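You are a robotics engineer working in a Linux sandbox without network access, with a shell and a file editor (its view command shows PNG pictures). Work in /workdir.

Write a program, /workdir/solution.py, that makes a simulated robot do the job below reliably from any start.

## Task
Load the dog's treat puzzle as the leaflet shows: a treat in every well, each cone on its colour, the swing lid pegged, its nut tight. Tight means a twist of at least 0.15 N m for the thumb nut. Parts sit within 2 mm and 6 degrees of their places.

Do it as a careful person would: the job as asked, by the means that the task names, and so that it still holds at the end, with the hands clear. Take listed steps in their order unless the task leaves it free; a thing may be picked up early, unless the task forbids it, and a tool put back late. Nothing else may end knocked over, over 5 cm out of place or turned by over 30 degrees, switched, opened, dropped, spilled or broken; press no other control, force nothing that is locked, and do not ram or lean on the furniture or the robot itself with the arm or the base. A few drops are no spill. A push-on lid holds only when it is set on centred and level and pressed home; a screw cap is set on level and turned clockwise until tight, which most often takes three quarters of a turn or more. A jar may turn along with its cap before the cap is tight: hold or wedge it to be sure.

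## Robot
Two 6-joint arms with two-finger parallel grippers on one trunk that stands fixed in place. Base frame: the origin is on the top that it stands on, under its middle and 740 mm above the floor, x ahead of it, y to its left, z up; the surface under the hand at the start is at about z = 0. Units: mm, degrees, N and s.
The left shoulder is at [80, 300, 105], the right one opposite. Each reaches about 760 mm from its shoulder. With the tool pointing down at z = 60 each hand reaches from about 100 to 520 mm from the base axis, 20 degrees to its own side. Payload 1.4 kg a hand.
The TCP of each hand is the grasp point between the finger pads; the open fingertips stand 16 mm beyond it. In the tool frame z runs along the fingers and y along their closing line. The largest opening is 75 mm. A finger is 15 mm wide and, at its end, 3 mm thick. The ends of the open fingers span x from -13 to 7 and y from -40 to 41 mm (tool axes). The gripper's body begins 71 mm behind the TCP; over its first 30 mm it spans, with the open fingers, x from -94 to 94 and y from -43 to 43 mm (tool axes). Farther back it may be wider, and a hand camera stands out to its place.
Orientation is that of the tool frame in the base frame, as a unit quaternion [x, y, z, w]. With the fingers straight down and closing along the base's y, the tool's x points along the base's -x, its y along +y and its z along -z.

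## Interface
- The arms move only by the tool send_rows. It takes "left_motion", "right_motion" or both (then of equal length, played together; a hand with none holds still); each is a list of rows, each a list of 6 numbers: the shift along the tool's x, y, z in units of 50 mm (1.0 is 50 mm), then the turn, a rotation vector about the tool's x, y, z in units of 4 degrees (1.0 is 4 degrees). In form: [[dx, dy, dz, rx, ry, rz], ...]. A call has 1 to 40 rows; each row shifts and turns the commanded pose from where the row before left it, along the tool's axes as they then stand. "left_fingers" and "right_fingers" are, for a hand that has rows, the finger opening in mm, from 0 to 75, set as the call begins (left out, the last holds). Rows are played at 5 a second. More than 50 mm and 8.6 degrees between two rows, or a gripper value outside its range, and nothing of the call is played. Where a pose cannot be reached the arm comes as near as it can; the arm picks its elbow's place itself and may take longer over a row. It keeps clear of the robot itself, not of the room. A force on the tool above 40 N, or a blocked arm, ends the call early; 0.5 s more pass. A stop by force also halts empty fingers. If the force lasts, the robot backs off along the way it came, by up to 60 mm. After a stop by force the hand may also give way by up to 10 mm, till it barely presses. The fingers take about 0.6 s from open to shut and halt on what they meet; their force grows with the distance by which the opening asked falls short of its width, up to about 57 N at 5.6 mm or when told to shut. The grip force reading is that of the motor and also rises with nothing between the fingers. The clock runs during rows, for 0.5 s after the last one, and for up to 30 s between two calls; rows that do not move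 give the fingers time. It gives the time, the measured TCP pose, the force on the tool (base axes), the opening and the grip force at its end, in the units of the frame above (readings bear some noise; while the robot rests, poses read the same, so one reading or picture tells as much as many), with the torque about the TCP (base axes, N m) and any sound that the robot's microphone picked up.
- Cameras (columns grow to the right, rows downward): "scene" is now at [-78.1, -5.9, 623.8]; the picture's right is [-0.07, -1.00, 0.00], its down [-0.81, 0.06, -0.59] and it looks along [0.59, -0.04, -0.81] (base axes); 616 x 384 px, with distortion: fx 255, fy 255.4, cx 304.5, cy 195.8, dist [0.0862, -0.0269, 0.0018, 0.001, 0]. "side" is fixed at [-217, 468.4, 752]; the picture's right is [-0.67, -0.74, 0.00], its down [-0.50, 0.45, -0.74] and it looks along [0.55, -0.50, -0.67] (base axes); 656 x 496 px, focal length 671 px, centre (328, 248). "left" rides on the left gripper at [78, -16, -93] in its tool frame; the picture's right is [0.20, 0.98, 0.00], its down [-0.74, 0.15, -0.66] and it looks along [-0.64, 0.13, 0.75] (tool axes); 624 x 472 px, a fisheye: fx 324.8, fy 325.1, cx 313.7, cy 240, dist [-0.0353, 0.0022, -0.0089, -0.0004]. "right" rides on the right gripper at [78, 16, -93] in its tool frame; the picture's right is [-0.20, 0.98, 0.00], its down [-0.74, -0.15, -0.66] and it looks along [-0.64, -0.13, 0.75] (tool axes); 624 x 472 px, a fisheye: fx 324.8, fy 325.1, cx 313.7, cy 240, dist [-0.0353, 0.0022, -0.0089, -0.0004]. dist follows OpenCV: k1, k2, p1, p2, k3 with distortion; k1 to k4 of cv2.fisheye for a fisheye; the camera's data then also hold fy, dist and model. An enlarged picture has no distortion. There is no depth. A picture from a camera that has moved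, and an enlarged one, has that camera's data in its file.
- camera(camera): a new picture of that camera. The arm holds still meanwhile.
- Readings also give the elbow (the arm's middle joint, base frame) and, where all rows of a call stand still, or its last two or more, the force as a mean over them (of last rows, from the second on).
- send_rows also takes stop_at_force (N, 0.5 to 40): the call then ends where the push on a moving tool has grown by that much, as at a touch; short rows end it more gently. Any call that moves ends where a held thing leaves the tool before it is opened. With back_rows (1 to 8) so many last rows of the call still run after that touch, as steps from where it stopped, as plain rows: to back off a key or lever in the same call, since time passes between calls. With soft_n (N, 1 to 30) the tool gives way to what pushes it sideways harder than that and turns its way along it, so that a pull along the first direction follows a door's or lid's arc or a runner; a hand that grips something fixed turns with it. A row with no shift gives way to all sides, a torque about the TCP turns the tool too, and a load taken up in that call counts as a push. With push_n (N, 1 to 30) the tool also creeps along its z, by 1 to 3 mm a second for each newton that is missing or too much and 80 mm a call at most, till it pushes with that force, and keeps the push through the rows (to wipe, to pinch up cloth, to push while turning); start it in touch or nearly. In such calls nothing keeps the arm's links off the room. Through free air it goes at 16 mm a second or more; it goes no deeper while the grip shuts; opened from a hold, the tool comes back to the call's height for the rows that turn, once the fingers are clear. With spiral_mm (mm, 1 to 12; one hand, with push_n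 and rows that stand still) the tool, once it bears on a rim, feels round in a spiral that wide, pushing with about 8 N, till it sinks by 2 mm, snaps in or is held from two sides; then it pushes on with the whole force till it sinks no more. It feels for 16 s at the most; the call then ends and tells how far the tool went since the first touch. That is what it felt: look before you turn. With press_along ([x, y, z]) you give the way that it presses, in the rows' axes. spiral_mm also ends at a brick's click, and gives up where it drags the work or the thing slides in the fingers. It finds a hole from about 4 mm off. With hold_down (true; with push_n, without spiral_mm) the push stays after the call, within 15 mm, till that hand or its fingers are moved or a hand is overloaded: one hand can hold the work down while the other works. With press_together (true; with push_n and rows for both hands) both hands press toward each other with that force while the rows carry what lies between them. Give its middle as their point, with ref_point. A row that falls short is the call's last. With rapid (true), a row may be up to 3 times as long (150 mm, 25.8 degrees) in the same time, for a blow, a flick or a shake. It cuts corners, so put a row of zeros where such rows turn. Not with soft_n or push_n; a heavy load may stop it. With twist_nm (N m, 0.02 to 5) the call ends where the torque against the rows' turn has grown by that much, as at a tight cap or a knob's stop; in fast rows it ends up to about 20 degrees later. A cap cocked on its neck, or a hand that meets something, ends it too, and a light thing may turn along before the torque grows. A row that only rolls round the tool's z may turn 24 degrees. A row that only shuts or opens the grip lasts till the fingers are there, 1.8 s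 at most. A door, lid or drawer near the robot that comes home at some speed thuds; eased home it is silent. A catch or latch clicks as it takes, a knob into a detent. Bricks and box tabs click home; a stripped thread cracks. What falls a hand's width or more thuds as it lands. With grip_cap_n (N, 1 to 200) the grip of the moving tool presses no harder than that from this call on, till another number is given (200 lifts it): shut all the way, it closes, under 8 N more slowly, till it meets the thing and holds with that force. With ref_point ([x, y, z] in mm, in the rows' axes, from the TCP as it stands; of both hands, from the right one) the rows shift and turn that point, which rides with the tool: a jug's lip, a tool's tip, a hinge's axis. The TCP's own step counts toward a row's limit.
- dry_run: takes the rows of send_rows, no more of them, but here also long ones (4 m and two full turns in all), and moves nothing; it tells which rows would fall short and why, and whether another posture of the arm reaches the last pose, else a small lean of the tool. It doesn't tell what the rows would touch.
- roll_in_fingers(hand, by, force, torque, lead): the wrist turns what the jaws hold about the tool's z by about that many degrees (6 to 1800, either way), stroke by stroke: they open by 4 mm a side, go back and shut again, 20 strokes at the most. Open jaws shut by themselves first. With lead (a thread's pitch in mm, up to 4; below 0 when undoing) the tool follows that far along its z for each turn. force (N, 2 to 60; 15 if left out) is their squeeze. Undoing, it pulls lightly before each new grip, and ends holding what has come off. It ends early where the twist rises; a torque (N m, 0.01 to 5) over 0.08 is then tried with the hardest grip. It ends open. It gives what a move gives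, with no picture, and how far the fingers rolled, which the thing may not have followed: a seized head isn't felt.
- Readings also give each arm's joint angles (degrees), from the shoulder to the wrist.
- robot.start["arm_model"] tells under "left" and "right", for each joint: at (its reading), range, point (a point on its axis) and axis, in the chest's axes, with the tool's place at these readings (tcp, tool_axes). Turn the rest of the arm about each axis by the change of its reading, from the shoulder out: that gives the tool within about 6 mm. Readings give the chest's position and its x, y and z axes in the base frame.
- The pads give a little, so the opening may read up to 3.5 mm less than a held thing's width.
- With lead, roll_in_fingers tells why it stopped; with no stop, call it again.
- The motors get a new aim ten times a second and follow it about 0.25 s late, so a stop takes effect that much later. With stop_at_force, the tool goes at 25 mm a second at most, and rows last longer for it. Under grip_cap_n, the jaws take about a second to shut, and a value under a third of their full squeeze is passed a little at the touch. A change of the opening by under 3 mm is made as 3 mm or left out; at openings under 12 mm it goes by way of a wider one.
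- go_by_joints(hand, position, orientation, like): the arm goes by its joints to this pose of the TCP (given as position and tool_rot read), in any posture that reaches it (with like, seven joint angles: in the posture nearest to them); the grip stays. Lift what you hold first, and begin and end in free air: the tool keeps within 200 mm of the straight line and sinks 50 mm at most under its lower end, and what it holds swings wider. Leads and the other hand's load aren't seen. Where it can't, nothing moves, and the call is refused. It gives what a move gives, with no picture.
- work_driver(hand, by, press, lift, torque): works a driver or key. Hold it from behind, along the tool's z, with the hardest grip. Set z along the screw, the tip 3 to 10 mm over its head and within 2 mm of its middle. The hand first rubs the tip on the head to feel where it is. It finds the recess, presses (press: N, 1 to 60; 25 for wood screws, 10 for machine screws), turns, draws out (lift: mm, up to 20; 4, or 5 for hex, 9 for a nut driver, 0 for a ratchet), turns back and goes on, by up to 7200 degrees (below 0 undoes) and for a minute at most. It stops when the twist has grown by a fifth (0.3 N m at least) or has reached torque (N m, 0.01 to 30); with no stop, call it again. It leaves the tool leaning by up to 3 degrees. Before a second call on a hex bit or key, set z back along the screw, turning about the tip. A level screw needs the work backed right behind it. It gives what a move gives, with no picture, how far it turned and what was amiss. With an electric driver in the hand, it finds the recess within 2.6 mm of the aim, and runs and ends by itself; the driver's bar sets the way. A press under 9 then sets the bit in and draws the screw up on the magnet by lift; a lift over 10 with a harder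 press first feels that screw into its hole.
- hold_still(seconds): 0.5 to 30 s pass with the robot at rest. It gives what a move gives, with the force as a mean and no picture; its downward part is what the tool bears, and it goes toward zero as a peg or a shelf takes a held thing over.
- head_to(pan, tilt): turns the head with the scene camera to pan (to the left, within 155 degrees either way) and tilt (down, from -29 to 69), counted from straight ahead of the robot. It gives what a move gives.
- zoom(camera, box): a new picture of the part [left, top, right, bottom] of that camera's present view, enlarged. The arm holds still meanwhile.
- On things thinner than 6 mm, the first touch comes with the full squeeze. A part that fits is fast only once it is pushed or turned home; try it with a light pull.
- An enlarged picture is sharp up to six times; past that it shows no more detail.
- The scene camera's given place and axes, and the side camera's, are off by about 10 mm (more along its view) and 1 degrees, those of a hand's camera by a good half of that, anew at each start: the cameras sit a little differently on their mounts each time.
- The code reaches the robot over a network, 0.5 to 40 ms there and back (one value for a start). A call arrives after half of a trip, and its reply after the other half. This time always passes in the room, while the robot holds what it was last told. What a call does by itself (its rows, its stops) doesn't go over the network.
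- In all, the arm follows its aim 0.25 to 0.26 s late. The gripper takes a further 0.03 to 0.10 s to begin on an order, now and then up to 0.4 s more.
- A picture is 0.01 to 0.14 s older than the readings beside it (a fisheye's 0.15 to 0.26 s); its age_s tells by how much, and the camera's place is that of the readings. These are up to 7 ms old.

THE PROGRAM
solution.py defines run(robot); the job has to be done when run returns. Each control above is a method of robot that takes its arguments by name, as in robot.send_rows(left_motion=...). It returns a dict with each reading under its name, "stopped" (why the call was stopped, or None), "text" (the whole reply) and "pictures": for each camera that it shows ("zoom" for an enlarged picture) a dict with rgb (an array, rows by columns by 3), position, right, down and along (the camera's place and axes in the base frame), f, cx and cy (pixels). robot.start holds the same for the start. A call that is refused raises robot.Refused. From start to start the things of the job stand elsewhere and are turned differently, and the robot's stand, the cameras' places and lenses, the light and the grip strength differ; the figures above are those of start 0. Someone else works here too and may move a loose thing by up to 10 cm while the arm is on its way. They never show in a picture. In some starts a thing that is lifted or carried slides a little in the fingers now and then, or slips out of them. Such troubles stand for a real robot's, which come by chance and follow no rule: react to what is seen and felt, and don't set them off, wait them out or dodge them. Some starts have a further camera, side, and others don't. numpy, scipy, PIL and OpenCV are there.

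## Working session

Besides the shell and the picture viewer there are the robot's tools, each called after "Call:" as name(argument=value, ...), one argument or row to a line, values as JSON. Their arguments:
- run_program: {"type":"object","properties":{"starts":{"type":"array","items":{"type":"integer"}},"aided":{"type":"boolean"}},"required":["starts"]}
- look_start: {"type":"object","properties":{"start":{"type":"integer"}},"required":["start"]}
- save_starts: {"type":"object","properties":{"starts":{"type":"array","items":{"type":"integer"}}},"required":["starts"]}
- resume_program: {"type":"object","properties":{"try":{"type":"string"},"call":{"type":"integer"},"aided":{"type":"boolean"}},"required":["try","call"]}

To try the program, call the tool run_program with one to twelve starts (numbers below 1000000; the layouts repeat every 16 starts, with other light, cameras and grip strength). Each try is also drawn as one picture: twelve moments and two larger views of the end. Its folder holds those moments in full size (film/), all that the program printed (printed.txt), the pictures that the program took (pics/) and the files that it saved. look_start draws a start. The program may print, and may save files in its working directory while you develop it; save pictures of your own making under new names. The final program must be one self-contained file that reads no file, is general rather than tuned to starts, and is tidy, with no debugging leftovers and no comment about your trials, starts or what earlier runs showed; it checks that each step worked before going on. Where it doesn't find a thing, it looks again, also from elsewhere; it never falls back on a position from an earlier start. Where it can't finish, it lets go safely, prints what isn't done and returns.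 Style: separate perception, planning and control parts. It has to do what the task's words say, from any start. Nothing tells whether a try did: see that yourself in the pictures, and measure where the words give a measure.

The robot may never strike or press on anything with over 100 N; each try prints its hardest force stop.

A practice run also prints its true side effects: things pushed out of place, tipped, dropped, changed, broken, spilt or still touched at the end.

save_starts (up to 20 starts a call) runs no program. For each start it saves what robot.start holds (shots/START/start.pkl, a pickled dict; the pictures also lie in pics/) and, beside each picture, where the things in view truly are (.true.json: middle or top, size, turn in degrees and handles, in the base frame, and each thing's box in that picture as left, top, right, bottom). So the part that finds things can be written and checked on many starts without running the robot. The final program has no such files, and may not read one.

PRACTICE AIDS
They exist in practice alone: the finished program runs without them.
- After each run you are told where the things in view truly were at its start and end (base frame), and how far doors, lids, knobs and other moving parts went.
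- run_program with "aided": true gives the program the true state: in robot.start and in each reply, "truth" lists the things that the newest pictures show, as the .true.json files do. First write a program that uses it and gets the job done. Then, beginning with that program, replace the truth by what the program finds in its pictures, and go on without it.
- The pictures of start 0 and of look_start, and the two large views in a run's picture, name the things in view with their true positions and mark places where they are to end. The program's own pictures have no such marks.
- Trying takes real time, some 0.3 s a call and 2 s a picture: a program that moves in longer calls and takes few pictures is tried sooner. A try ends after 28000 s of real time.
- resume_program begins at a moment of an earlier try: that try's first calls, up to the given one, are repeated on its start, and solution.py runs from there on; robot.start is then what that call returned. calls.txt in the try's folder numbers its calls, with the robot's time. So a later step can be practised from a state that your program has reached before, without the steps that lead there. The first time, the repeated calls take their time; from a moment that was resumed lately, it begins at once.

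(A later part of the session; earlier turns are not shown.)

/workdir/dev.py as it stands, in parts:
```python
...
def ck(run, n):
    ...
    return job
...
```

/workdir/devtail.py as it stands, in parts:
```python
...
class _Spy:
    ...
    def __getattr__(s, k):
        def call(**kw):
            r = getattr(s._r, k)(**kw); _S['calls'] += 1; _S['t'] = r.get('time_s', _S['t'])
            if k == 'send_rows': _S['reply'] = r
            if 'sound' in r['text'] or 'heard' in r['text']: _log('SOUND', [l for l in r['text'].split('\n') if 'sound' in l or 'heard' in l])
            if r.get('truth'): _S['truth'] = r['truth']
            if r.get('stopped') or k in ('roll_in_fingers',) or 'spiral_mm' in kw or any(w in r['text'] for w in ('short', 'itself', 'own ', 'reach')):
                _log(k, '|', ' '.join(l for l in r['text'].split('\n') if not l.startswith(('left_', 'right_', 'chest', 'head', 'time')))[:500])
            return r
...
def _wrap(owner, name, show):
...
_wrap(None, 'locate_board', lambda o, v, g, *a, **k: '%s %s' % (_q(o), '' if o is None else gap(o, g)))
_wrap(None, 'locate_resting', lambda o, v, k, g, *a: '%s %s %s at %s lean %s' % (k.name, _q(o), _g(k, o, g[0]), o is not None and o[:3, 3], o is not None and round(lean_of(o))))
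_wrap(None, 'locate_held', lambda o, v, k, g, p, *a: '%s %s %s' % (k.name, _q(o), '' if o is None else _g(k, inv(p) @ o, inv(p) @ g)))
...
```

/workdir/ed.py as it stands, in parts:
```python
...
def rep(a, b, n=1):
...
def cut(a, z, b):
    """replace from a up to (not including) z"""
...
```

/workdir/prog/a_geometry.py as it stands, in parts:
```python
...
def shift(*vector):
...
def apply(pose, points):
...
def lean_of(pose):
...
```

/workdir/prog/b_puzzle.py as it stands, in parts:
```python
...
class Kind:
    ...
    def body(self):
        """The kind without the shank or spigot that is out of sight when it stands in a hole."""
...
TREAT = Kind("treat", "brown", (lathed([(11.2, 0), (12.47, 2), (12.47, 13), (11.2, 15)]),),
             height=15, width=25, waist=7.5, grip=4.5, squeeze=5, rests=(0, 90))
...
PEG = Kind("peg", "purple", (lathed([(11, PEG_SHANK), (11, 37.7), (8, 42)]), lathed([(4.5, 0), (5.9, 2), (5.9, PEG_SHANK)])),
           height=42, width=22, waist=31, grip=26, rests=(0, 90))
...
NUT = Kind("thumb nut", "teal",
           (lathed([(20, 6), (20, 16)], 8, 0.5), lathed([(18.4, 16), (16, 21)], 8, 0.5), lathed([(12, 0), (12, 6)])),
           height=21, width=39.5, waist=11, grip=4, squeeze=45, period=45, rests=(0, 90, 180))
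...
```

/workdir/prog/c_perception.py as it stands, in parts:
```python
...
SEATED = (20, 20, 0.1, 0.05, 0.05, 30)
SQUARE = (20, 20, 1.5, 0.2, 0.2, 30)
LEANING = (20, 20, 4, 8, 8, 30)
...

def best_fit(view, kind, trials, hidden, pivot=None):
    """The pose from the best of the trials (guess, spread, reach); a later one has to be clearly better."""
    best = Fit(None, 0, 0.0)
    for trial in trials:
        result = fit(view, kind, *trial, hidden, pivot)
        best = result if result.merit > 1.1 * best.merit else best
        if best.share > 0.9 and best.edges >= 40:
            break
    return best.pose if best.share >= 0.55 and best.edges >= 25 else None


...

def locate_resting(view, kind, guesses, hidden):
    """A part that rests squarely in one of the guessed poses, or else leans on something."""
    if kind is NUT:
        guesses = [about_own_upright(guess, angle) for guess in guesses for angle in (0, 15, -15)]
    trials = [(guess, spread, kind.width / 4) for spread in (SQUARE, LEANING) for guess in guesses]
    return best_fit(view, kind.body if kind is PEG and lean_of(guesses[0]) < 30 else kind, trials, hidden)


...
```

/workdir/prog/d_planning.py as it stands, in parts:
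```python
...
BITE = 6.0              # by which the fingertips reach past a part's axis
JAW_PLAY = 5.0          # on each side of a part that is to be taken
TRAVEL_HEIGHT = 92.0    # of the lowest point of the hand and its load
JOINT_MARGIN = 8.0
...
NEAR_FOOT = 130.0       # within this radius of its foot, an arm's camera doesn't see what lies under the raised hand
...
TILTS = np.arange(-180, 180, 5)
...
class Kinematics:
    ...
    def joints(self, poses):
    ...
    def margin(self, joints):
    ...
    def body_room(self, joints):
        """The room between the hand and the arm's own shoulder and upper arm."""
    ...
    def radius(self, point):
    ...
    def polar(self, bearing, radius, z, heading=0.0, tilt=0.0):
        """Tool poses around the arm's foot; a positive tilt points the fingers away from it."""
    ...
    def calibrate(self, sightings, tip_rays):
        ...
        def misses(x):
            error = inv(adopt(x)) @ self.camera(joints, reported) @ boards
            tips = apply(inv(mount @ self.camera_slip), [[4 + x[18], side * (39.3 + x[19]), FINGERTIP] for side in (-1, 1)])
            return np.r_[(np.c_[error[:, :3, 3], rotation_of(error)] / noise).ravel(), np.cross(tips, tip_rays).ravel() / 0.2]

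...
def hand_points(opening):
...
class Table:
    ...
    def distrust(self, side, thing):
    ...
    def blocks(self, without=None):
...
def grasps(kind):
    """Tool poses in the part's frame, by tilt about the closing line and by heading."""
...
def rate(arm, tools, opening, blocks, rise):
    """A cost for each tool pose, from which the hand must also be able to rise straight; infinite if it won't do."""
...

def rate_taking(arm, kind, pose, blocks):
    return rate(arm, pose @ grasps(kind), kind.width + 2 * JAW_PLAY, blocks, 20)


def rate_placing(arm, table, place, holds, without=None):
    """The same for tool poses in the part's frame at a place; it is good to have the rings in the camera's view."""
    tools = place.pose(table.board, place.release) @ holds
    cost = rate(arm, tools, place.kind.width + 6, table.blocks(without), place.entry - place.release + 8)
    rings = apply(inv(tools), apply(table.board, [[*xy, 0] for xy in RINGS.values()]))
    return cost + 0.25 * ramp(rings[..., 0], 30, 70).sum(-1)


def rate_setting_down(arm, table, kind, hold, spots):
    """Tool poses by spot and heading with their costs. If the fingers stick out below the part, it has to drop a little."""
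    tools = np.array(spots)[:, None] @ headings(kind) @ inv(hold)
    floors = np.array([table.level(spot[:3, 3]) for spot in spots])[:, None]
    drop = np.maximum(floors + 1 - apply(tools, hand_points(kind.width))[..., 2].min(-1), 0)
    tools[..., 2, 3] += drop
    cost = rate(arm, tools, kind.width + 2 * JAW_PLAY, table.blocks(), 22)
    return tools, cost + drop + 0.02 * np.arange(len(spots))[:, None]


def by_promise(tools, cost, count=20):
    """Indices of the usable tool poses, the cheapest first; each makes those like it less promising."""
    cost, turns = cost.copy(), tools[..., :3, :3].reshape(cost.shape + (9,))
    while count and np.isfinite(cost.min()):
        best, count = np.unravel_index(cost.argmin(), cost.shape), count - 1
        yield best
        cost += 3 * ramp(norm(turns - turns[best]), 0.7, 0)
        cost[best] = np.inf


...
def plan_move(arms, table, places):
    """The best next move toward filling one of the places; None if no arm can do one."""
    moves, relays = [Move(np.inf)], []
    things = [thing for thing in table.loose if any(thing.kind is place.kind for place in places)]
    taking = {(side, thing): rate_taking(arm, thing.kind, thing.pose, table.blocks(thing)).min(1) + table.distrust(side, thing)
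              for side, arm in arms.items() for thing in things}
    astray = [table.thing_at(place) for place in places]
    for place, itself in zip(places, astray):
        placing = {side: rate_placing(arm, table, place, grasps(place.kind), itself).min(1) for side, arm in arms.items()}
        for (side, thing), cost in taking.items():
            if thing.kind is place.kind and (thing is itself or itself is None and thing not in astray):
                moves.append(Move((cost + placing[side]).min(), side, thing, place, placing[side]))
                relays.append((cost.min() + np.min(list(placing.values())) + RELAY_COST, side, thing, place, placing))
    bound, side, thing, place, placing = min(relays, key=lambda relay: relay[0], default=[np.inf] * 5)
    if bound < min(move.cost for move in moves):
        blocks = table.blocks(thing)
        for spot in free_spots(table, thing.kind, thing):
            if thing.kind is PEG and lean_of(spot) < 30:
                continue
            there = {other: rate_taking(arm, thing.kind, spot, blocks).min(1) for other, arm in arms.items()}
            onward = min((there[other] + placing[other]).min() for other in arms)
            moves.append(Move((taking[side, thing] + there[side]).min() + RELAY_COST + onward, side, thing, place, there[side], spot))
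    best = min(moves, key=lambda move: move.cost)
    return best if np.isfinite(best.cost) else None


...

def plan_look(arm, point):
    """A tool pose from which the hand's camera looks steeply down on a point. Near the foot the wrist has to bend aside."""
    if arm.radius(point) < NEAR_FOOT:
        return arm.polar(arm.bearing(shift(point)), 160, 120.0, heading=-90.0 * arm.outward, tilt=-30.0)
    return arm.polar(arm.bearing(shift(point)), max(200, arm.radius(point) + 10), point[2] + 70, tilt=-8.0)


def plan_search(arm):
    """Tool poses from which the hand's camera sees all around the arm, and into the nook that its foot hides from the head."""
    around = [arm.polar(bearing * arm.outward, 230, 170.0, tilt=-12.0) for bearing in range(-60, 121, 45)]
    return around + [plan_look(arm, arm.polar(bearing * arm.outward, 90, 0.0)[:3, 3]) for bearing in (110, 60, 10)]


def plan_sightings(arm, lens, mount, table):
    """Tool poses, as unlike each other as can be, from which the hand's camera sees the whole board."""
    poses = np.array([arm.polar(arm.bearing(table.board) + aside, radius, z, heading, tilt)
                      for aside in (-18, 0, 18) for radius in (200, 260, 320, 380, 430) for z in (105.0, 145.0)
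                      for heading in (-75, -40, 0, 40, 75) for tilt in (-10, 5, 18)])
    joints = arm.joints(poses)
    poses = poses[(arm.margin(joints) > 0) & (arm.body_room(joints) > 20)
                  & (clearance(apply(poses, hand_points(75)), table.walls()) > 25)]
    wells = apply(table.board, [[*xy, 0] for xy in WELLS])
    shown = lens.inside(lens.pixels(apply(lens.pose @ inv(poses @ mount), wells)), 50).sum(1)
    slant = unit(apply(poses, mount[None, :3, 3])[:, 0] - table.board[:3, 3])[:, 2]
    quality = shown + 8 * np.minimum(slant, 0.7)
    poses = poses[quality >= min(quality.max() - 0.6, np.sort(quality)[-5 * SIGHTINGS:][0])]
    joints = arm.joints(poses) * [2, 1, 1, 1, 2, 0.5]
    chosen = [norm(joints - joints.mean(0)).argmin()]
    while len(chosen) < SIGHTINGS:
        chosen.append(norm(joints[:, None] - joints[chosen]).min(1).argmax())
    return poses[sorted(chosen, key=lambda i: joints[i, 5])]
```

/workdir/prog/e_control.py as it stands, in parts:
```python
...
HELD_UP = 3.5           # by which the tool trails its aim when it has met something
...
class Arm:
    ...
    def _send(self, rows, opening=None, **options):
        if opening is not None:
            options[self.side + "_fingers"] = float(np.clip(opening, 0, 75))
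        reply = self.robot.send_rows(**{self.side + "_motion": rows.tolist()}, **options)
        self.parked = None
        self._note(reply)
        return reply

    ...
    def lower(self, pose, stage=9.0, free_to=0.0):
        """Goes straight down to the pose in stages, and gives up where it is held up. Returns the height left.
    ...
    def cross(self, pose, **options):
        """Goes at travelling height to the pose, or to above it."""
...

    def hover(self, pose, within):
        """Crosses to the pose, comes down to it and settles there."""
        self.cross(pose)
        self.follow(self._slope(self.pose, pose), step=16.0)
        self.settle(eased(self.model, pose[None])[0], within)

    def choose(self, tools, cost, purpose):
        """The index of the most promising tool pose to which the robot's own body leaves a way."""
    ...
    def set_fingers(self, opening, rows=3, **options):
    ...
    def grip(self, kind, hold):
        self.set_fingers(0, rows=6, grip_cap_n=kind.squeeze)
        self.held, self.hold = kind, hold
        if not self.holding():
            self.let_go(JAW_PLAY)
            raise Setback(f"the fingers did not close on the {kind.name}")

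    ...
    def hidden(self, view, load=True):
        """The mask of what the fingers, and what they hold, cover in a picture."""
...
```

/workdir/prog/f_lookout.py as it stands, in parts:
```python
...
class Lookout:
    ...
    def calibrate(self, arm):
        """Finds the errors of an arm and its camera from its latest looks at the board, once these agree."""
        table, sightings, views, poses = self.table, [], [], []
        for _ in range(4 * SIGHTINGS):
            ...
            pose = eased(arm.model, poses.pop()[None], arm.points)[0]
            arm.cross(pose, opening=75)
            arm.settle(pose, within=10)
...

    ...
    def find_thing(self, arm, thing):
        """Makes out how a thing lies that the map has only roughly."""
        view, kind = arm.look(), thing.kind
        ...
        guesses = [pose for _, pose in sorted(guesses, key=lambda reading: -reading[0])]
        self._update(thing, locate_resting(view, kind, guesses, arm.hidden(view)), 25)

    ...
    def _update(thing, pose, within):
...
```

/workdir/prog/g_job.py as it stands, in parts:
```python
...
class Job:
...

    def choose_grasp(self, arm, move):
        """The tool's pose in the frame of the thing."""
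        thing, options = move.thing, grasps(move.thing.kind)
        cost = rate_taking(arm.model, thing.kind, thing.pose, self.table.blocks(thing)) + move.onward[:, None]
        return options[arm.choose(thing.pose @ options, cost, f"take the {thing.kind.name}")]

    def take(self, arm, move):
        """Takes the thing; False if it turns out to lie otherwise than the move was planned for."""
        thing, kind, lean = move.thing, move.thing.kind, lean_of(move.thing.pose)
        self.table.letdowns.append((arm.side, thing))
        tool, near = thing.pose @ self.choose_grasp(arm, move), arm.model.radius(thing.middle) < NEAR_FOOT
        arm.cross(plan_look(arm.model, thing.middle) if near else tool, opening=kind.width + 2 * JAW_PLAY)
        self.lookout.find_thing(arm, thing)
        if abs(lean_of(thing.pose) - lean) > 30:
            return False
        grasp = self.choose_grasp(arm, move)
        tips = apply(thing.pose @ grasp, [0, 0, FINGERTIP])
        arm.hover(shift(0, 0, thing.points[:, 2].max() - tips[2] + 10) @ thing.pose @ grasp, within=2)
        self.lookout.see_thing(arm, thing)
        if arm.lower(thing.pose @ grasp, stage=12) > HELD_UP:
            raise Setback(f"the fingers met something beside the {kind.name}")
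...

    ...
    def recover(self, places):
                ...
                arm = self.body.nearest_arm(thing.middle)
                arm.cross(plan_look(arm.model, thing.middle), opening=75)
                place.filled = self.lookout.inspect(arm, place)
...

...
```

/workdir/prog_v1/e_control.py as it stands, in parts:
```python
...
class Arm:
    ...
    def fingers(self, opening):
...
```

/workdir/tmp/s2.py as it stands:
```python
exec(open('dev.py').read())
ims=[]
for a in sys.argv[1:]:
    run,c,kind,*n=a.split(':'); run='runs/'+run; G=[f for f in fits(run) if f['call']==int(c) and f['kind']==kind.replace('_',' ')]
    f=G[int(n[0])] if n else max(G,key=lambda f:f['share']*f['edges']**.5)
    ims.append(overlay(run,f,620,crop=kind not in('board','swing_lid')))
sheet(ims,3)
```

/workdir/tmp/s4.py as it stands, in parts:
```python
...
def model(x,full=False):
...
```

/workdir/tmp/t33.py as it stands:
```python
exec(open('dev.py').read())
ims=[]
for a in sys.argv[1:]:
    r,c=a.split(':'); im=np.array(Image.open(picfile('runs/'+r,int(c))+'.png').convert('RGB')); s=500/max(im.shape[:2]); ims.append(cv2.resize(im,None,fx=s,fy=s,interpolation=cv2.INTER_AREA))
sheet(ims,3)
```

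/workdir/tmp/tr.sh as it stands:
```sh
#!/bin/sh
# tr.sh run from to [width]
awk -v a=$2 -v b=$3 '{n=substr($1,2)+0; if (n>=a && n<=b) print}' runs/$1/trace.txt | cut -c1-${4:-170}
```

View /workdir/tmp/m.png

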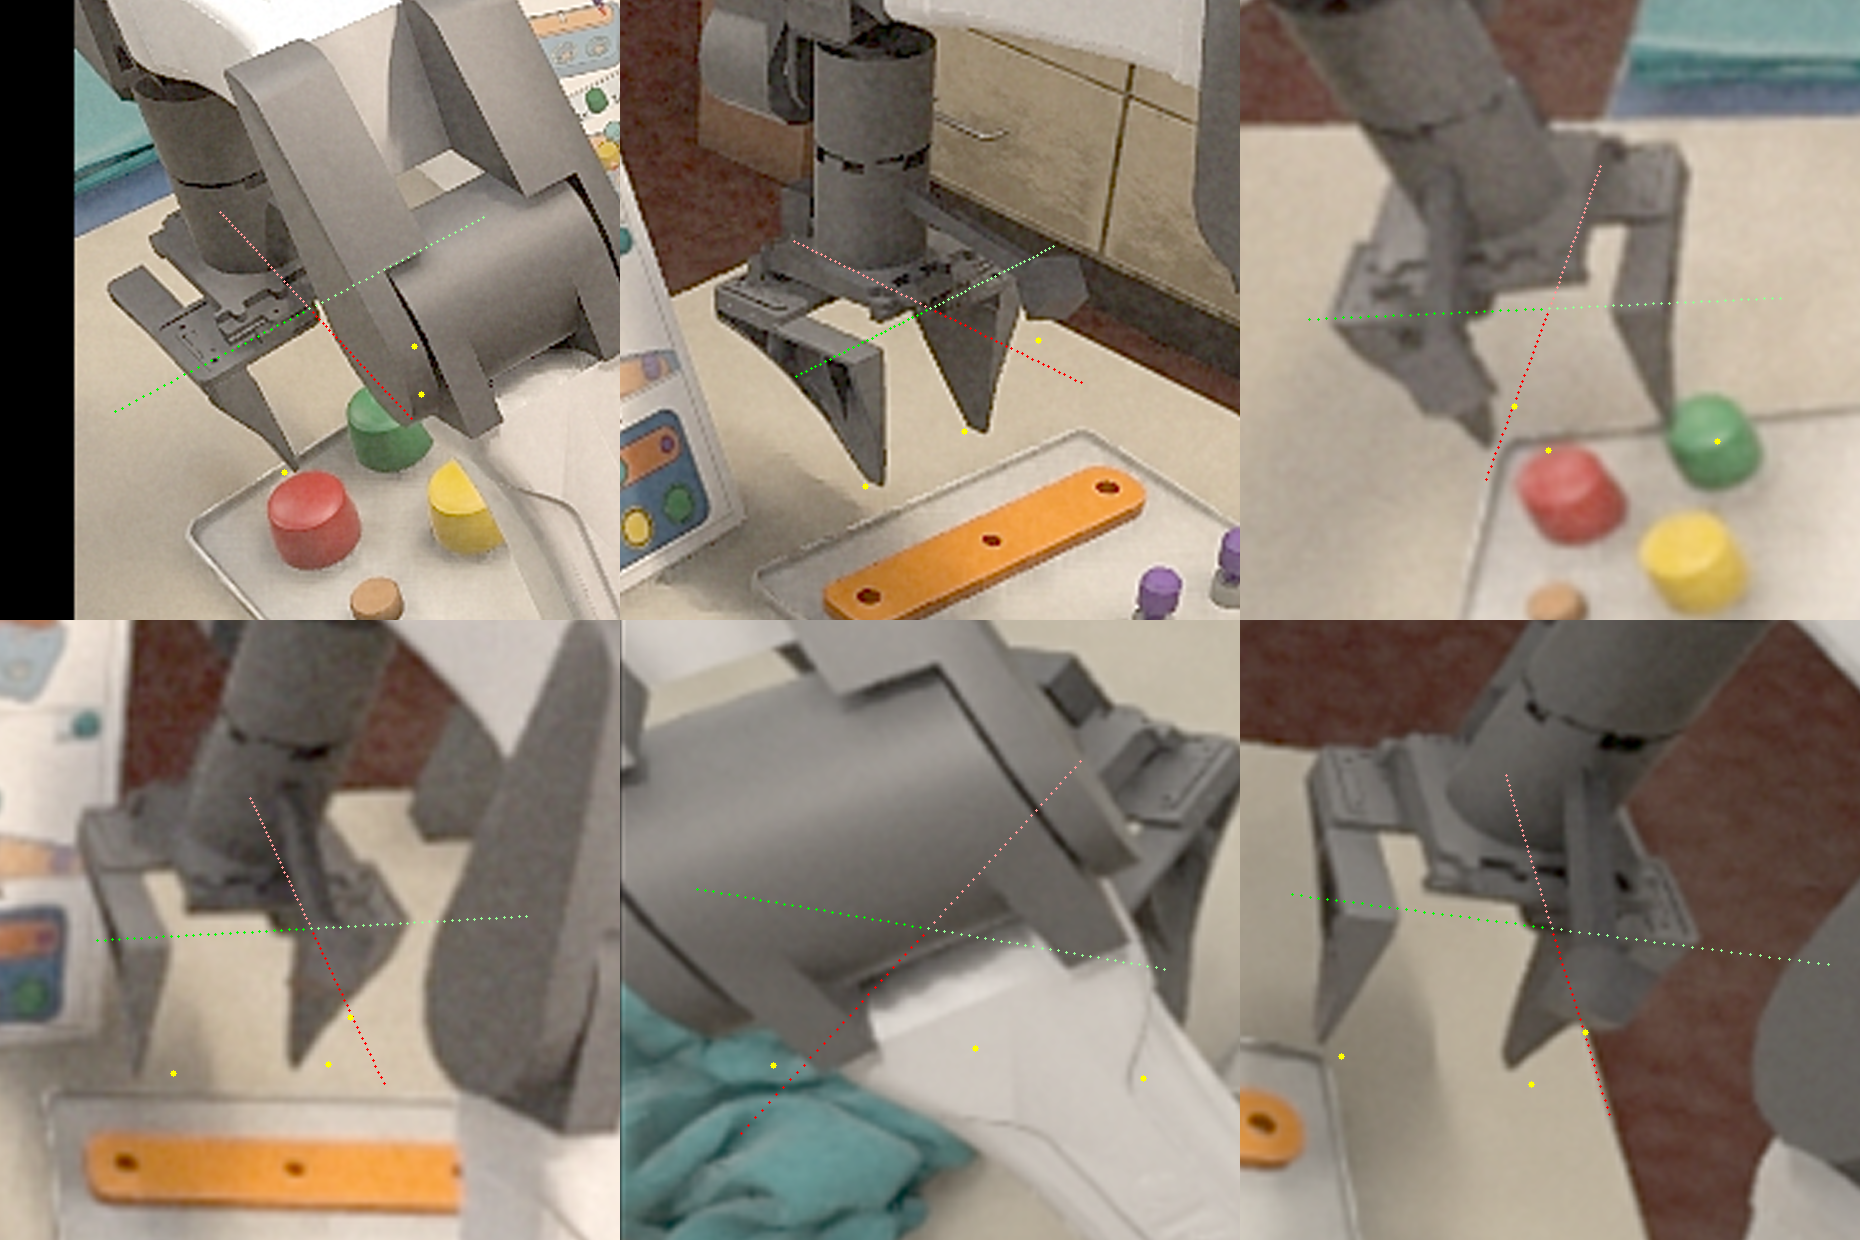

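```bash
cd /workdir && export PYTHONPATH=.:$PYTHONPATH; tmp/tr.sh 035_start50 228 400 230 | grep -v "locate_board\|every row" | cut -c1-230| head -52
```

```text
[232 356s] locate_resting swing lid q=0.86/228/2 [ 0.8  0.3  0.3 -0.2 -0.   0. ] at [ 397.1 -315.7    4.3] lean 0
[236 362s] settle [-0.4 -0.8  0.8  0.1 -0.   0.1] trim [-0.  -0.2 -0.1  0.  -0.1 -0.2]
[237 362s] locate_resting swing lid q=0.89/235/2 [ 0.8  0.1  0.1 -0.2 -0.   0. ] at [ 397.9 -315.6    4.4] lean 0
[239 365s] lower left 2.1 [-1.2  0.4]
[240 367s] grip width 44.8 hold [ 0.4 -0.  20.6] tilt 0 q [-10.  18. 106.  52.  88.  78.]
[245 376s] send_rows | right joints allow a turn about the tool's z of: [120.0, -110.0] stopped in row 21 (right hand): the held thing left the tool; the commanded pose is now the measured one
[245 376s] SETBACK the right arm was stopped: stopped in row 21 (right hand): the held thing left the tool; the commanded pose is now the measured one
[255 382s] survey swing lid(378,-180|0.0) peg(289,-395|0.0) peg(290,-333|0.0) spacer(327,-235|0.0) spacer(-5,-564|3.3) thumb nut(143,-171|0.0) yellow cone(394,273|0.0) green cone(357,175|0.0) thumb nut(250,508|2.3|L89) red cone(34
[255 382s] plan_move ==== right swing lid from [ 377.7 -180.2    0. ] to (0.0, 36.0) cost 3.6
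[258 387s] locate_resting swing lid q=0.78/197/2 [-5.4  4.6  7.8 -7.3  1.  -0.7] at [ 372.2 -175.7    7.8] lean 7
[262 393s] settle [ 0.7  0.2 -0.7  0.2 -0.2  0.2] trim [-0.  -0.1  0.2 -0.4 -0.1 -0.2]
[263 393s] locate_resting swing lid q=0.83/218/2 [ -1.3  -1.5   2.8 -10.7  -1.7   0.5] at [ 370.9 -177.1   10.5] lean 18
[267 398s] lower left 4.0 [-0.9  0.4]
[267 398s] SETBACK the fingers met something beside the swing lid
[280 407s] survey swing lid(378,-180|0.0) peg(289,-395|0.0) peg(290,-333|0.0) spacer(327,-235|0.0) spacer(-6,-564|3.4) thumb nut(143,-171|0.0) thumb nut(250,509|2.4|L89) yellow cone(394,273|0.0) green cone(357,175|0.0) red cone(34
[280 407s] plan_move ==== right swing lid from [ 377.6 -180.3    0. ] to (0.0, 36.0) cost 7.6
[283 413s] locate_resting swing lid q=0.81/202/2 [-5.5  5.3  7.5 -5.6  1.1 -0.7] at [ 372.1 -175.     7.5] lean 6
[287 419s] settle [ 0.6  0.4  1.9 -0.   0.1  0. ] trim [ 0.   0.1 -0.4  0.2 -0.1 -0.2]
[288 419s] locate_resting swing lid q=0.83/217/2 [ -1.5  -2.6   3.4 -12.1  -1.8   0.5] at [ 370.7 -177.6   10.8] lean 18
[291 423s] lower left 5.2 [-1.3 -0.3]
[291 423s] SETBACK the fingers met something beside the swing lid
[304 432s] survey swing lid(378,-180|0.0) peg(289,-395|0.0) peg(290,-333|0.0) spacer(327,-235|0.0) thumb nut(143,-171|0.0) yellow cone(394,273|0.0) green cone(357,175|0.0) thumb nut(250,508|2.4|L89) red cone(340,373|0.0)
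[304 432s] plan_move ==== right swing lid from [ 377.7 -180.2    0. ] to (0.0, 36.0) cost 11.6
[347 500s] search swing lid(378,-180|0.0) peg(289,-395|0.0) peg(290,-333|0.0) spacer(327,-235|0.0) thumb nut(143,-171|0.0) yellow cone(394,273|0.0) green cone(357,175|0.0) red cone(340,373|0.0) spacer(-4,-563|3.9) thumb nut(254,51
[347 500s] plan_move ==== right swing lid from [ 366.  -195.9    4. ] to (0.0, 36.0) cost 23.3
[350 504s] locate_resting swing lid NONE q=0.16/38/2  at False lean False
[350 504s] SETBACK the swing lid is not where it was seen
[360 509s] survey swing lid(378,-180|0.0) peg(289,-395|0.0) peg(290,-333|0.0) spacer(327,-235|0.0) spacer(-6,-565|3.3) thumb nut(143,-171|0.0) spacer(128,543|4.1) yellow cone(394,273|0.0) green cone(357,175|0.0) thumb nut(252,505|
[360 509s] plan_move ==== right swing lid from [ 377.6 -180.3    0. ] to (0.0, 36.0) cost 15.6
```

```bash
cd /workdir && export PYTHONPATH=.:$PYTHONPATH; tmp/tr.sh 035_start50 360 420 230 | grep -v "locate_board\|every row" | cut -c1-200| head -16; python3 tmp/s2.py 035_start50:258:swing_lid 035_start50:263:swing_lid 035_start50:288:swing_lid; cp tmp/m.png tmp/m1.png; grep -n "^25[0-5] " runs/035_start50/calls.txt | tr '\n' ' '; python3 tmp/t33.py 035_start50:248 035_start50:251 035_start50:252; python3 -c "
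from PIL import Image
a=Image.open('tmp/m1.png');b=Image.open('tmp/m.png');W=Image.new('RGB',(a.width,a.height+b.height));W.paste(a,(0,0));W.paste(b,(0,a.height));W.save('tmp/m.png')"
```

```text
[360 509s] survey swing lid(378,-180|0.0) peg(289,-395|0.0) peg(290,-333|0.0) spacer(327,-235|0.0) spacer(-6,-565|3.3) thumb nut(143,-171|0.0) spacer(128,543|4.1) yellow cone(394,273|0.0) green cone(3
[360 509s] plan_move ==== right swing lid from [ 377.6 -180.3    0. ] to (0.0, 36.0) cost 15.6
[403 577s] search swing lid(378,-180|0.0) peg(289,-395|0.0) peg(290,-333|0.0) spacer(327,-235|0.0) spacer(-6,-565|3.3) thumb nut(143,-171|0.0) spacer(128,543|4.1) yellow cone(394,273|0.0) green cone(3
[403 577s] plan_move ==== right swing lid from [ 377.6 -180.3    0. ] to (0.0, 36.0) cost 15.6
[406 581s] locate_resting swing lid q=0.82/203/2 [-4.3  4.6  7.4 -5.8  1.2 -1.2] at [ 373.3 -175.6    7.4] lean 6
[411 590s] settle [ 0.5 -0.8  1.2  0.2 -0.1  0. ] trim [-0.  -0.4  0.3  0.2  0.2 -0.4]
[412 590s] locate_resting swing lid q=0.86/221/2 [-2.4 -1.1  3.  -9.6 -1.3  0.9] at [ 370.8 -176.7   10.4] lean 15
[415 594s] lower left 1.7 [-0.7 -0.1]
[416 596s] grip width 44.8 hold [ 0.8  0.  20.2] tilt 15 q [ 27.  32.  86.  66. 101.  13.]
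250:250 381.6 s zoom 251:251 381.8 s zoom 252:252 381.8 s zoom 253:253 381.9 s zoom 254:254 382.1 s zoom 255:255 382.3 s zoom 
```

View /workdir/tmp/m.png

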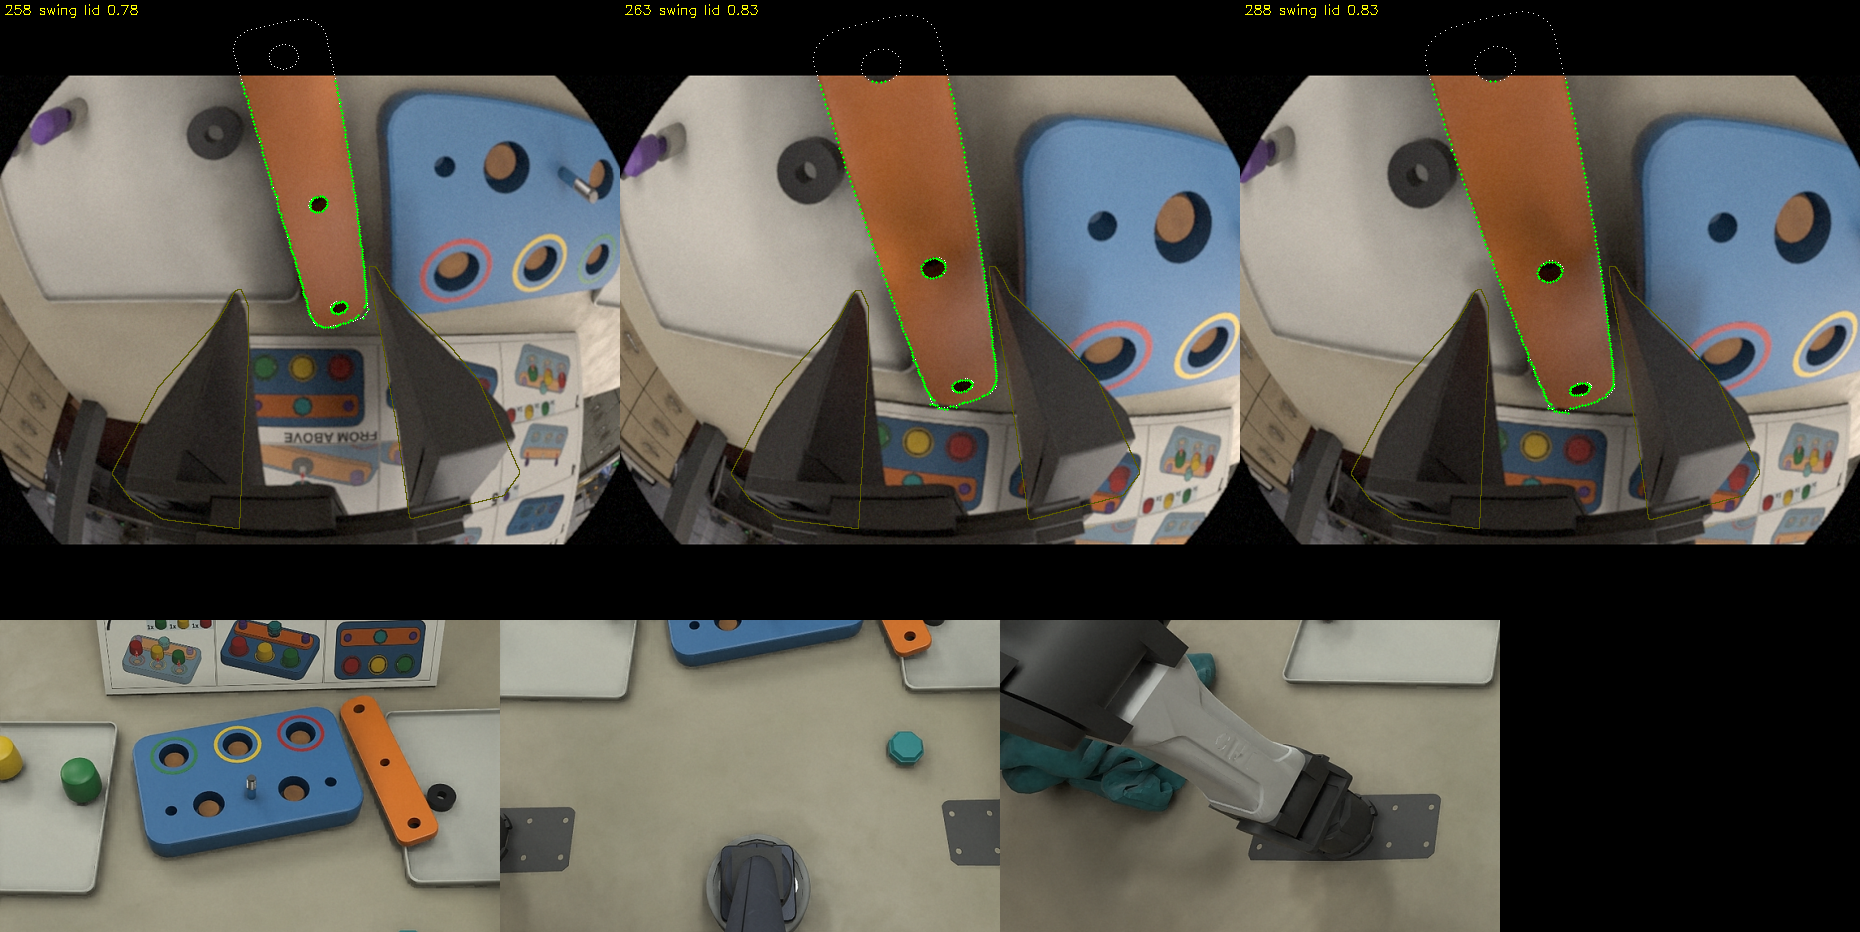

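```bash
cd /workdir && grep -h "send_rows |" runs/035_*/trace.txt | sed 's/^[^|]*|//; s/\(left\|right\) joints allow a turn[^]]*]//g; s/[-0-9.]\+/N/g' | cut -c1-170 | sort | uniq -c | sort -rn | head -12; grep -h "locate_resting" runs/03[125]_*/trace.txt | grep -o "NONE q=[0-9.]*\|q=[0-9.]*" | sort | uniq -c | awk '{printf "%s%s:%s ", $2,$3,$1}'; echo; tmp/tr.sh 035_start61 553 640 200 | grep -v "locate_board\|every row\|search\|survey" | head -14
```

```text
     13   stopped in row N (right hand): the torque grew by the amount asked; the commanded pose is now the measured one
     10   stopped in row N (left hand): the torque grew by the amount asked; the commanded pose is now the measured one
      6   the right tool went since the first touch: [N, N, N] stopped in row N (right hand): it sank and bears again, or is held from two sides; the commanded pose is now the me
      6   the right tool went since the first touch: [N, N, N]
      4   the left tool went since the first touch: [N, N, N] stopped in row N (left hand): it sank and bears again, or is held from two sides; the commanded pose is now the meas
      2   stopped in row N (right hand): the held thing left the tool; the commanded pose is now the measured one
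      1   the left tool went since the first touch: [N, N, N]
NONEq=0.00:1 NONEq=0.03:1 NONEq=0.09:2 NONEq=0.13:1 NONEq=0.16:1 NONEq=0.17:1 NONEq=0.18:2 NONEq=0.19:2 NONEq=0.21:1 NONEq=0.23:2 NONEq=0.27:4 NONEq=0.29:1 NONEq=0.31:1 NONEq=0.32:1 NONEq=0.35:1 NONEq=0.36:1 NONEq=0.39:2 NONEq=0.42:1 NONEq=0.46:1 NONEq=0.51:1 NONEq=0.54:1 q=0.55:1 q=0.65:1 q=0.72:1 q=0.73:2 q=0.75:1 q=0.76:1 q=0.78:2 q=0.80:2 q=0.81:6 q=0.82:6 q=0.83:8 q=0.84:7 q=0.85:11 q=0.86:16 q=0.87:24 q=0.88:20 q=0.89:29 q=0.90:16 q=0.91:28 q=0.92:26 q=0.93:36 q=0.94:29 q=0.95:62 q=0.96:54 q=0.97:55 q=0.98:41 q=0.99:40 q=1.00:151 
[553 856s] locate_resting thumb nut NONE q=0.27/35/6  at False lean False
[553 856s] SETBACK the thumb nut is not where it was seen
[563 858s] plan_move ==== right thumb nut from [ 148.5 -270.6    0. ] to (0.0, 36.0) cost 26.2
[606 928s] plan_move ==== right thumb nut from [ 148.5 -270.6    0. ] to (0.0, 36.0) cost 26.2
[609 933s] locate_resting thumb nut q=0.72/94/30 [ 0.5 -1.7 -0.4 -9.   0.4  1. ] at [ 146.5 -271.6   -0.4] lean 9
[613 945s] settle [-1.3  0.2  2.9 -0.1 -0.1 -0.1] trim [ 0.4 -0.5  0.1  0.4  0.2  0.6]
[614 945s] locate_resting thumb nut q=1.00/131/4 [ 1.6  2.1  1.4  9.1  0.  -1.3] at [ 148.1 -269.5    1. ] lean 0
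[616 948s] lower left -1.0 [-1.   0.2]
[617 950s] grip width 38.4 hold [-2.9 -0.1 20.6] tilt 21 q [-12.  -9. 144.  63.  80.  26.]
[623 958s] locate_held thumb nut q=0.88/78/7 [-1.1  0.3 -0.7 -0.1 -0.3 -0.1]
[629 968s] settle [ 0.1 -0.5 -0.6 -0.3  0.1 -0.1] trim [ 0.3 -0.1 -0.   0.1  0.3  0.4]
[630 968s] locate_held thumb nut q=0.86/76/7 [-0.1  0.1 -0.1 -0.1 -0.  -0.1]
[634 978s] settle [-0.5  0.2  0.6  0.1 -0.   0.1] trim [ 0.3 -0.1  0.2 -0.1  0.4  0.5]
[635 978s] locate_held thumb nut q=0.86/76/7 [-0.   0.2 -0.1 -0.1 -0.  -0.1]
```

```bash
cd /workdir && grep -A3 "locate_resting.* q=0.\(55\|65\)/" runs/03[125]_*/trace.txt | grep -v NONE | cut -c1-220; cat ed.py; cp -r prog prog_v4
```

```text
runs/032_start39/trace.txt:[411 603s] locate_resting treat q=0.55/60/8 [-0.1 -1.8 -4.2 -5.5  7.5  0. ] at [360.4 -86.2  27.8] lean 9
runs/032_start39/trace.txt-[416 612s] settle [ 0.3  1.3 -0.1  0.1  0.1  0.1] trim [-0.3 -0.1 -0.8  0.8  0.4 -0.5]
runs/032_start39/trace.txt:[417 612s] locate_resting treat q=0.65/71/2 [-3.1 -1.1 -4.8  6.8 14.7 -2.3] at [357.4 -87.3  23. ] lean 22
runs/032_start39/trace.txt-[418 614s] SETBACK the left arm was stopped: out of reach
runs/032_start39/trace.txt-[425 628s] locate_board q=0.89/726/1 [-0.3 -1.4  0.2  0.   0.  -0.1]
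runs/032_start39/trace.txt-[432 628s] survey swing lid(389,-306|0.0) peg(283,-325|0.0) peg(282,-388|0.0) thumb nut(123,-219|0.0) spacer(221,505|3.7) thumb nut(243,523|0.5) spacer(319,-227|0.0) treat(345,-85|4.0) green co
import glob
def rep(a, b, n=1):
    hits = [p for p in glob.glob('/workdir/prog/*.py') + ['/workdir/devtail.py'] if a in open(p).read()]
    assert len(hits) == 1, (len(hits), a)
    s = open(hits[0]).read(); assert n == 0 or s.count(a) == n, (s.count(a), a)
    open(hits[0], 'w').write(s.replace(a, b))
def cut(a, z, b):
    """replace from a up to (not including) z"""
    hits = [p for p in glob.glob('/workdir/prog/*.py') if a in open(p).read()]
    assert len(hits) == 1, (len(hits), a)
    s = open(hits[0]).read(); assert s.count(a) == 1, a
    i = s.index(a); j = s.index(z, i + len(a)) if z else len(s)
    open(hits[0], 'w').write(s[:i] + b + s[j:])
```

```bash
cd /workdir && export PYTHONPATH=.:$PYTHONPATH; cat > tmp/ed20.py <<'E'
from ed import *
rep('''def best_fit(view, kind, trials, hidden, pivot=None):''','''def best_fit(view, kind, trials, hidden, pivot=None, least=0.55):''')
rep('''best.share >= 0.55 and best.edges >= 25''','''best.share >= least and best.edges >= 25''')
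rep('''def locate_resting(view, kind, guesses, hidden):''','''def locate_resting(view, kind, guesses, hidden, spreads=(SQUARE, LEANING)):''')
rep('''for spread in (SQUARE, LEANING) for guess in guesses]
    return best_fit(view, kind.body if kind is PEG and lean_of(guesses[0]) < 30 else kind, trials, hidden)''',
'''for spread in spreads for guess in guesses]
    return best_fit(view, kind.body if kind is PEG and lean_of(guesses[0]) < 30 else kind, trials, hidden, least=0.6)''')
rep('''        """Makes out how a thing lies that the map has only roughly."""''','''        """Makes out how a thing lies that the map has only roughly. From afar its size tells little of its height."""''')
rep('''        self._update(thing, locate_resting(view, kind, guesses, arm.hidden(view)), 25)''',
'''        pose = locate_resting(view, kind, guesses, arm.hidden(view))
        if pose is not None and apply(pose, kind.body.points)[:, 2].min() < -2:
            pose = locate_resting(view, kind, guesses, arm.hidden(view), [SEATED])
        self._update(thing, pose, 25)''')
cut('''def plan_look(arm, point):''','''def plan_search''','''def plan_look(arm, point):
    """A tool pose from which the hand's camera looks steeply down on a point. Near the foot the wrist has to bend aside."""
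    bearing = arm.bearing(shift(point))
    if arm.radius(point) < NEAR_FOOT:
        return arm.polar(np.clip(bearing, -105, 105), 160, 125.0, heading=-90.0 * arm.outward, tilt=-30.0)
    return arm.polar(bearing, max(200, arm.radius(point) + 10), 135.0, tilt=-8.0)


''')
cut('''def rate_taking(arm, kind, pose, blocks):''','''def rate_placing''','''def opening_for(kind, aside=0.0):
    return kind.width + 2 * (JAW_PLAY + abs(aside))


def rate_taking(arm, kind, pose, blocks, aside=0.0):
    return rate(arm, pose @ grasps(kind) @ shift(0, aside, 0), opening_for(kind, aside), blocks, 20) + 0.2 * abs(aside)


def asides(arm, kind, pose):
    """How far off centre the hand may take a part. Near the foot it keeps its distance, and a finger rakes the part in."""
    most = min(RAKE, (WIDEST - opening_for(kind)) / 2)
    return [0.0, -most, most] if arm.radius(pose[:3, 3]) < NEAR_FOOT else [0.0]


''')
rep('''JAW_PLAY = 5.0          # on each side of a part that is to be taken
''','''WIDEST = 75.0           # opening of the fingers
JAW_PLAY = 5.0          # on each side of a part that is to be taken
RAKE = 16.0             # by which a finger may push a part along as the fingers shut
''')
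rep('''    cost = rate(arm, tools, kind.width + 2 * JAW_PLAY, table.blocks(), 22)''','''    cost = rate(arm, tools, opening_for(kind), table.blocks(), 22)''')
rep('''    taking = {(side, thing): rate_taking(arm, thing.kind, thing.pose, table.blocks(thing)).min(1) + table.distrust(side, thing)
              for side, arm in arms.items() for thing in things}''','''    taking = {(side, thing): rate_ways_to_take(arm, table, thing)[2].min((0, 2)) + table.distrust(side, thing)
              for side, arm in arms.items() for thing in things}''')
cut('''def asides(arm, kind, pose):''','''def rate_placing''','''def rate_ways_to_take(arm, table, thing):
    """How far off centre the hand may be, and by that, tilt and heading its poses in the thing's frame and their costs.

    Near its foot the hand may have to keep its distance; one finger then rakes the thing in."""
    kind, most = thing.kind, min(RAKE, (WIDEST - opening_for(thing.kind)) / 2)
    asides = [0.0, -most, most] if arm.radius(thing.middle) < NEAR_FOOT else [0.0]
    return (asides, np.array([grasps(kind) @ shift(0, aside, 0) for aside in asides]),
            np.array([rate_taking(arm, kind, thing.pose, table.blocks(thing), aside) for aside in asides]))


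''')
rep('def by_promise(tools, cost, count=20):','def by_promise(tools, cost, count=40):')
cut('''    def choose_grasp(self, arm, move):''','''        tips = apply(''','''    def choose_grasp(self, arm, move):
        """The tool's pose in the frame of the thing, and the opening of the fingers."""
        thing = move.thing
        asides, options, cost = rate_ways_to_take(arm.model, self.table, thing)
        index = arm.choose(thing.pose @ options, cost + move.onward[:, None], f"take the {thing.kind.name}")
        return options[index], opening_for(thing.kind, asides[index[0]])

    def take(self, arm, move):
        """Takes the thing; False if it turns out to lie otherwise than the move was planned for."""
        thing, kind, lean = move.thing, move.thing.kind, lean_of(move.thing.pose)
        self.table.letdowns.append((arm.side, thing))
        grasp, opening = self.choose_grasp(arm, move)
        plain = arm.model.radius(thing.middle) >= NEAR_FOOT and not thing.doubt
        arm.cross(thing.pose @ grasp if plain else plan_look(arm.model, thing.middle), opening=opening)
        self.lookout.find_thing(arm, thing)
        if abs(lean_of(thing.pose) - lean) > 30:
            return False
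        grasp, opening = self.choose_grasp(arm, move)
''')
rep('''@ thing.pose @ grasp, within=2)''','''@ thing.pose @ grasp, within=2, opening=opening)''')
rep('''        if arm.lower(thing.pose @ grasp, stage=12) > HELD_UP:''','''        if arm.lower(thing.pose @ grasp, stage=12) > 1.5 * HELD_UP:''')
rep('''    def hover(self, pose, within):
        """Crosses to the pose, comes down to it and settles there."""
        self.cross(pose)''','''    def hover(self, pose, within, **options):
        """Crosses to the pose, comes down to it and settles there."""
        self.cross(pose, **options)''')
rep('''        self.set_fingers(0, rows=6, grip_cap_n=kind.squeeze)''','''        self.set_fingers(0, rows=3 + max(3, int((self.width - kind.width) / 3)), grip_cap_n=kind.squeeze)''')
rep('np.clip(opening, 0, 75)','np.clip(opening, 0, WIDEST)')
rep('hand_points(75)','hand_points(WIDEST)')
rep("arm.cross(plan_look(arm.model, thing.middle), opening=75)","arm.cross(plan_look(arm.model, thing.middle), opening=WIDEST)")
rep("arm.cross(pose, opening=75)","arm.cross(pose, opening=WIDEST)",2)
rep("_wrap(None, 'locate_resting', lambda o, v, k, g, *a:","_wrap(None, 'locate_resting', lambda o, v, k, g, *a, **kw:")
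rep("or any(w in r['text'] for w in ('short', 'itself', 'own ', 'reach')):","or any(w in r['text'] for w in ('short', 'itself', 'of reach')):")
E
python3 tmp/ed20.py && grep -n "75" prog/[d-g]*.py | cut -c1-150; cat > tmp/u2.py <<'E'
exec(open('dev.py').read())
for run,n,side,kind in (('035_start56',204,'left',TREAT),('035_start54',428,'right',NUT),('032_start45',423,'right',NUT)):
    job=ck(run,n); T=job.table; m=job.body.models[side]
    th=[t for t in T.loose if t.kind is kind][0]
    A,G,c=rate_ways_to_take(m,T,th); G=th.pose@G
    print(run,A,np.isfinite(c).sum((1,2)))
    for i in list(by_promise(G,c))[:30 if kind is TREAT else 6]:
        j=m.joints(G[i]); z=G[i][:3,2]
        print(A[i[0]],TILTS[i[1]],'az',round(np.degrees(np.arctan2(-z[1],-z[0]))),round(c[i],1),j.round(),m.body_room(j).round(1),m.margin(j).round(1))
E
python3 tmp/u2.py
```

```text
prog/d_planning.py:8:WIDEST = 75.0           # opening of the fingers
prog/d_planning.py:450:                      for heading in (-75, -40, 0, 40, 75) for tilt in (-10, 5, 18)])
prog/e_control.py:10:PARK_BEARING = 75.0
prog/f_lookout.py:97:                self.table.note(Thing(kind, pose, 12 * max(0.0, 0.75 - agreement)))
035_start56 [0.0, -16.0, 16.0] [16 25 22]
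0.0 35 az -87 11.6 [100.   9. 136.  70.  79.  11.] 15.7 10.1
16.0 15 az -177 12.7 [143. -16. 145.  63.  95. -31.] -6.2 16.9
-16.0 30 az -87 11.8 [104.   4. 137.  68.  78.  16.] 20.8 12.0
16.0 20 az -177 12.8 [146. -11. 144.  64.  97. -28.] -4.3 15.9
0.0 30 az -117 15.3 [118.   5. 135.  69.  86.   2.] -4.3 10.9
0.0 35 az -72 12.9 [ 90.   7. 138.  69.  76.  16.] 10.7 11.1
16.0 35 az -147 17.3 [132.  10. 134.  70.  95. -11.] -7.2 9.8
-16.0 30 az -102 13.4 [113.   5. 136.  69.  81.  11.] 14.6 11.3
16.0 30 az 168 16.1 [159.  -3. 143.  65. 103. -28.] -4.9 6.1
0.0 35 az -57 16.7 [ 80.   4. 141.  68.  73.  20.] -3.8 12.4
-16.0 15 az -72 16.2 [101. -15. 145.  63.  80.  29.] -4.6 16.7
0.0 35 az -117 15.6 [118.  11. 133.  71.  86.   2.] 0.8 9.0
16.0 35 az -162 17.1 [142.   9. 135.  69.  98. -16.] -6.0 10.8
0.0 40 az -72 13.7 [ 89.  13. 136.  70.  76.  14.] 15.3 9.6
16.0 25 az -177 14.2 [148.  -5. 142.  65.  99. -25.] -4.7 14.8
0.0 40 az -102 14.7 [108.  16. 132.  73.  82.   6.] 11.9 7.5
0.0 35 az -132 17.4 [127.  11. 133.  71.  90.  -3.] -5.9 9.1
-16.0 35 az -42 20.8 [ 75.   2. 143.  66.  69.  29.] -7.1 14.4
-16.0 20 az -72 15.2 [ 99.  -9. 143.  64.  78.  26.] 0.6 15.7
16.0 40 az -162 18.1 [142.  14. 133.  71.  99. -14.] -2.6 9.1
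16.0 35 az 168 18.7 [161.   3. 141.  66. 105. -25.] -0.8 4.4
0.0 35 az -102 13.6 [109.  10. 134.  71.  83.   6.] 8.2 9.3
0.0 40 az -132 18.0 [127.  16. 131.  73.  90.  -3.] -0.5 7.2
0.0 40 az -57 17.5 [ 79.  10. 139.  69.  72.  18.] 0.6 11.2
16.0 40 az -147 18.1 [133.  16. 131.  72.  96. -10.] -2.4 7.9
16.0 40 az -177 18.3 [152.  12. 136.  69. 103. -18.] -1.7 10.6
-16.0 25 az -57 17.4 [ 88.  -6. 143.  65.  74.  30.] -4.5 15.2
0.0 40 az -117 16.4 [118.  16. 131.  73.  86.   1.] 5.6 7.1
-16.0 40 az -42 21.9 [ 73.   8. 142.  67.  67.  26.] -3.7 13.4
16.0 40 az 168 21.1 [162.   9. 139.  68. 106. -23.] -0.0 2.9
035_start54 [0.0, -12.75, 12.75] [16 16 14]
12.75 25 az 11 6.1 [ 25.   4. 135.  67.  84.  14.] 21.1 13.3
0.0 30 az 11 6.2 [ 21.   9. 133.  69.  85.  10.] 16.2 11.0
0.0 25 az 101 10.0 [ 69.  -5. 143.  64. 102. -28.] -3.3 15.5
0.0 25 az -34 10.9 [ -2.  -5. 144.  64.  77.  31.] -6.8 15.6
0.0 35 az 11 7.0 [ 21.  14. 131.  71.  84.   9.] 19.7 8.8
0.0 30 az 56 12.2 [ 46.   9. 133.  69.  95.  -7.] -5.2 10.9
032_start45 [0.0, -12.75, 12.75] [10  9 11]
0.0 35 az -38 9.7 [-16.   7. 139.  67.  76.  18.] 9.3 13.2
0.0 30 az 7 10.0 [ 12.   7. 135.  68.  86.   4.] 1.8 12.4
12.75 15 az -38 10.5 [ -5. -14. 145.  61.  81.  32.] -3.5 18.6
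0.0 35 az 7 10.4 [ 12.  13. 133.  70.  86.   4.] 6.6 10.4
0.0 30 az -38 9.9 [-14.   1. 141.  65.  77.  20.] 5.0 14.6
-12.75 30 az 52 15.1 [ 35.   6. 136.  67.  97. -15.] -7.3 13.4
```

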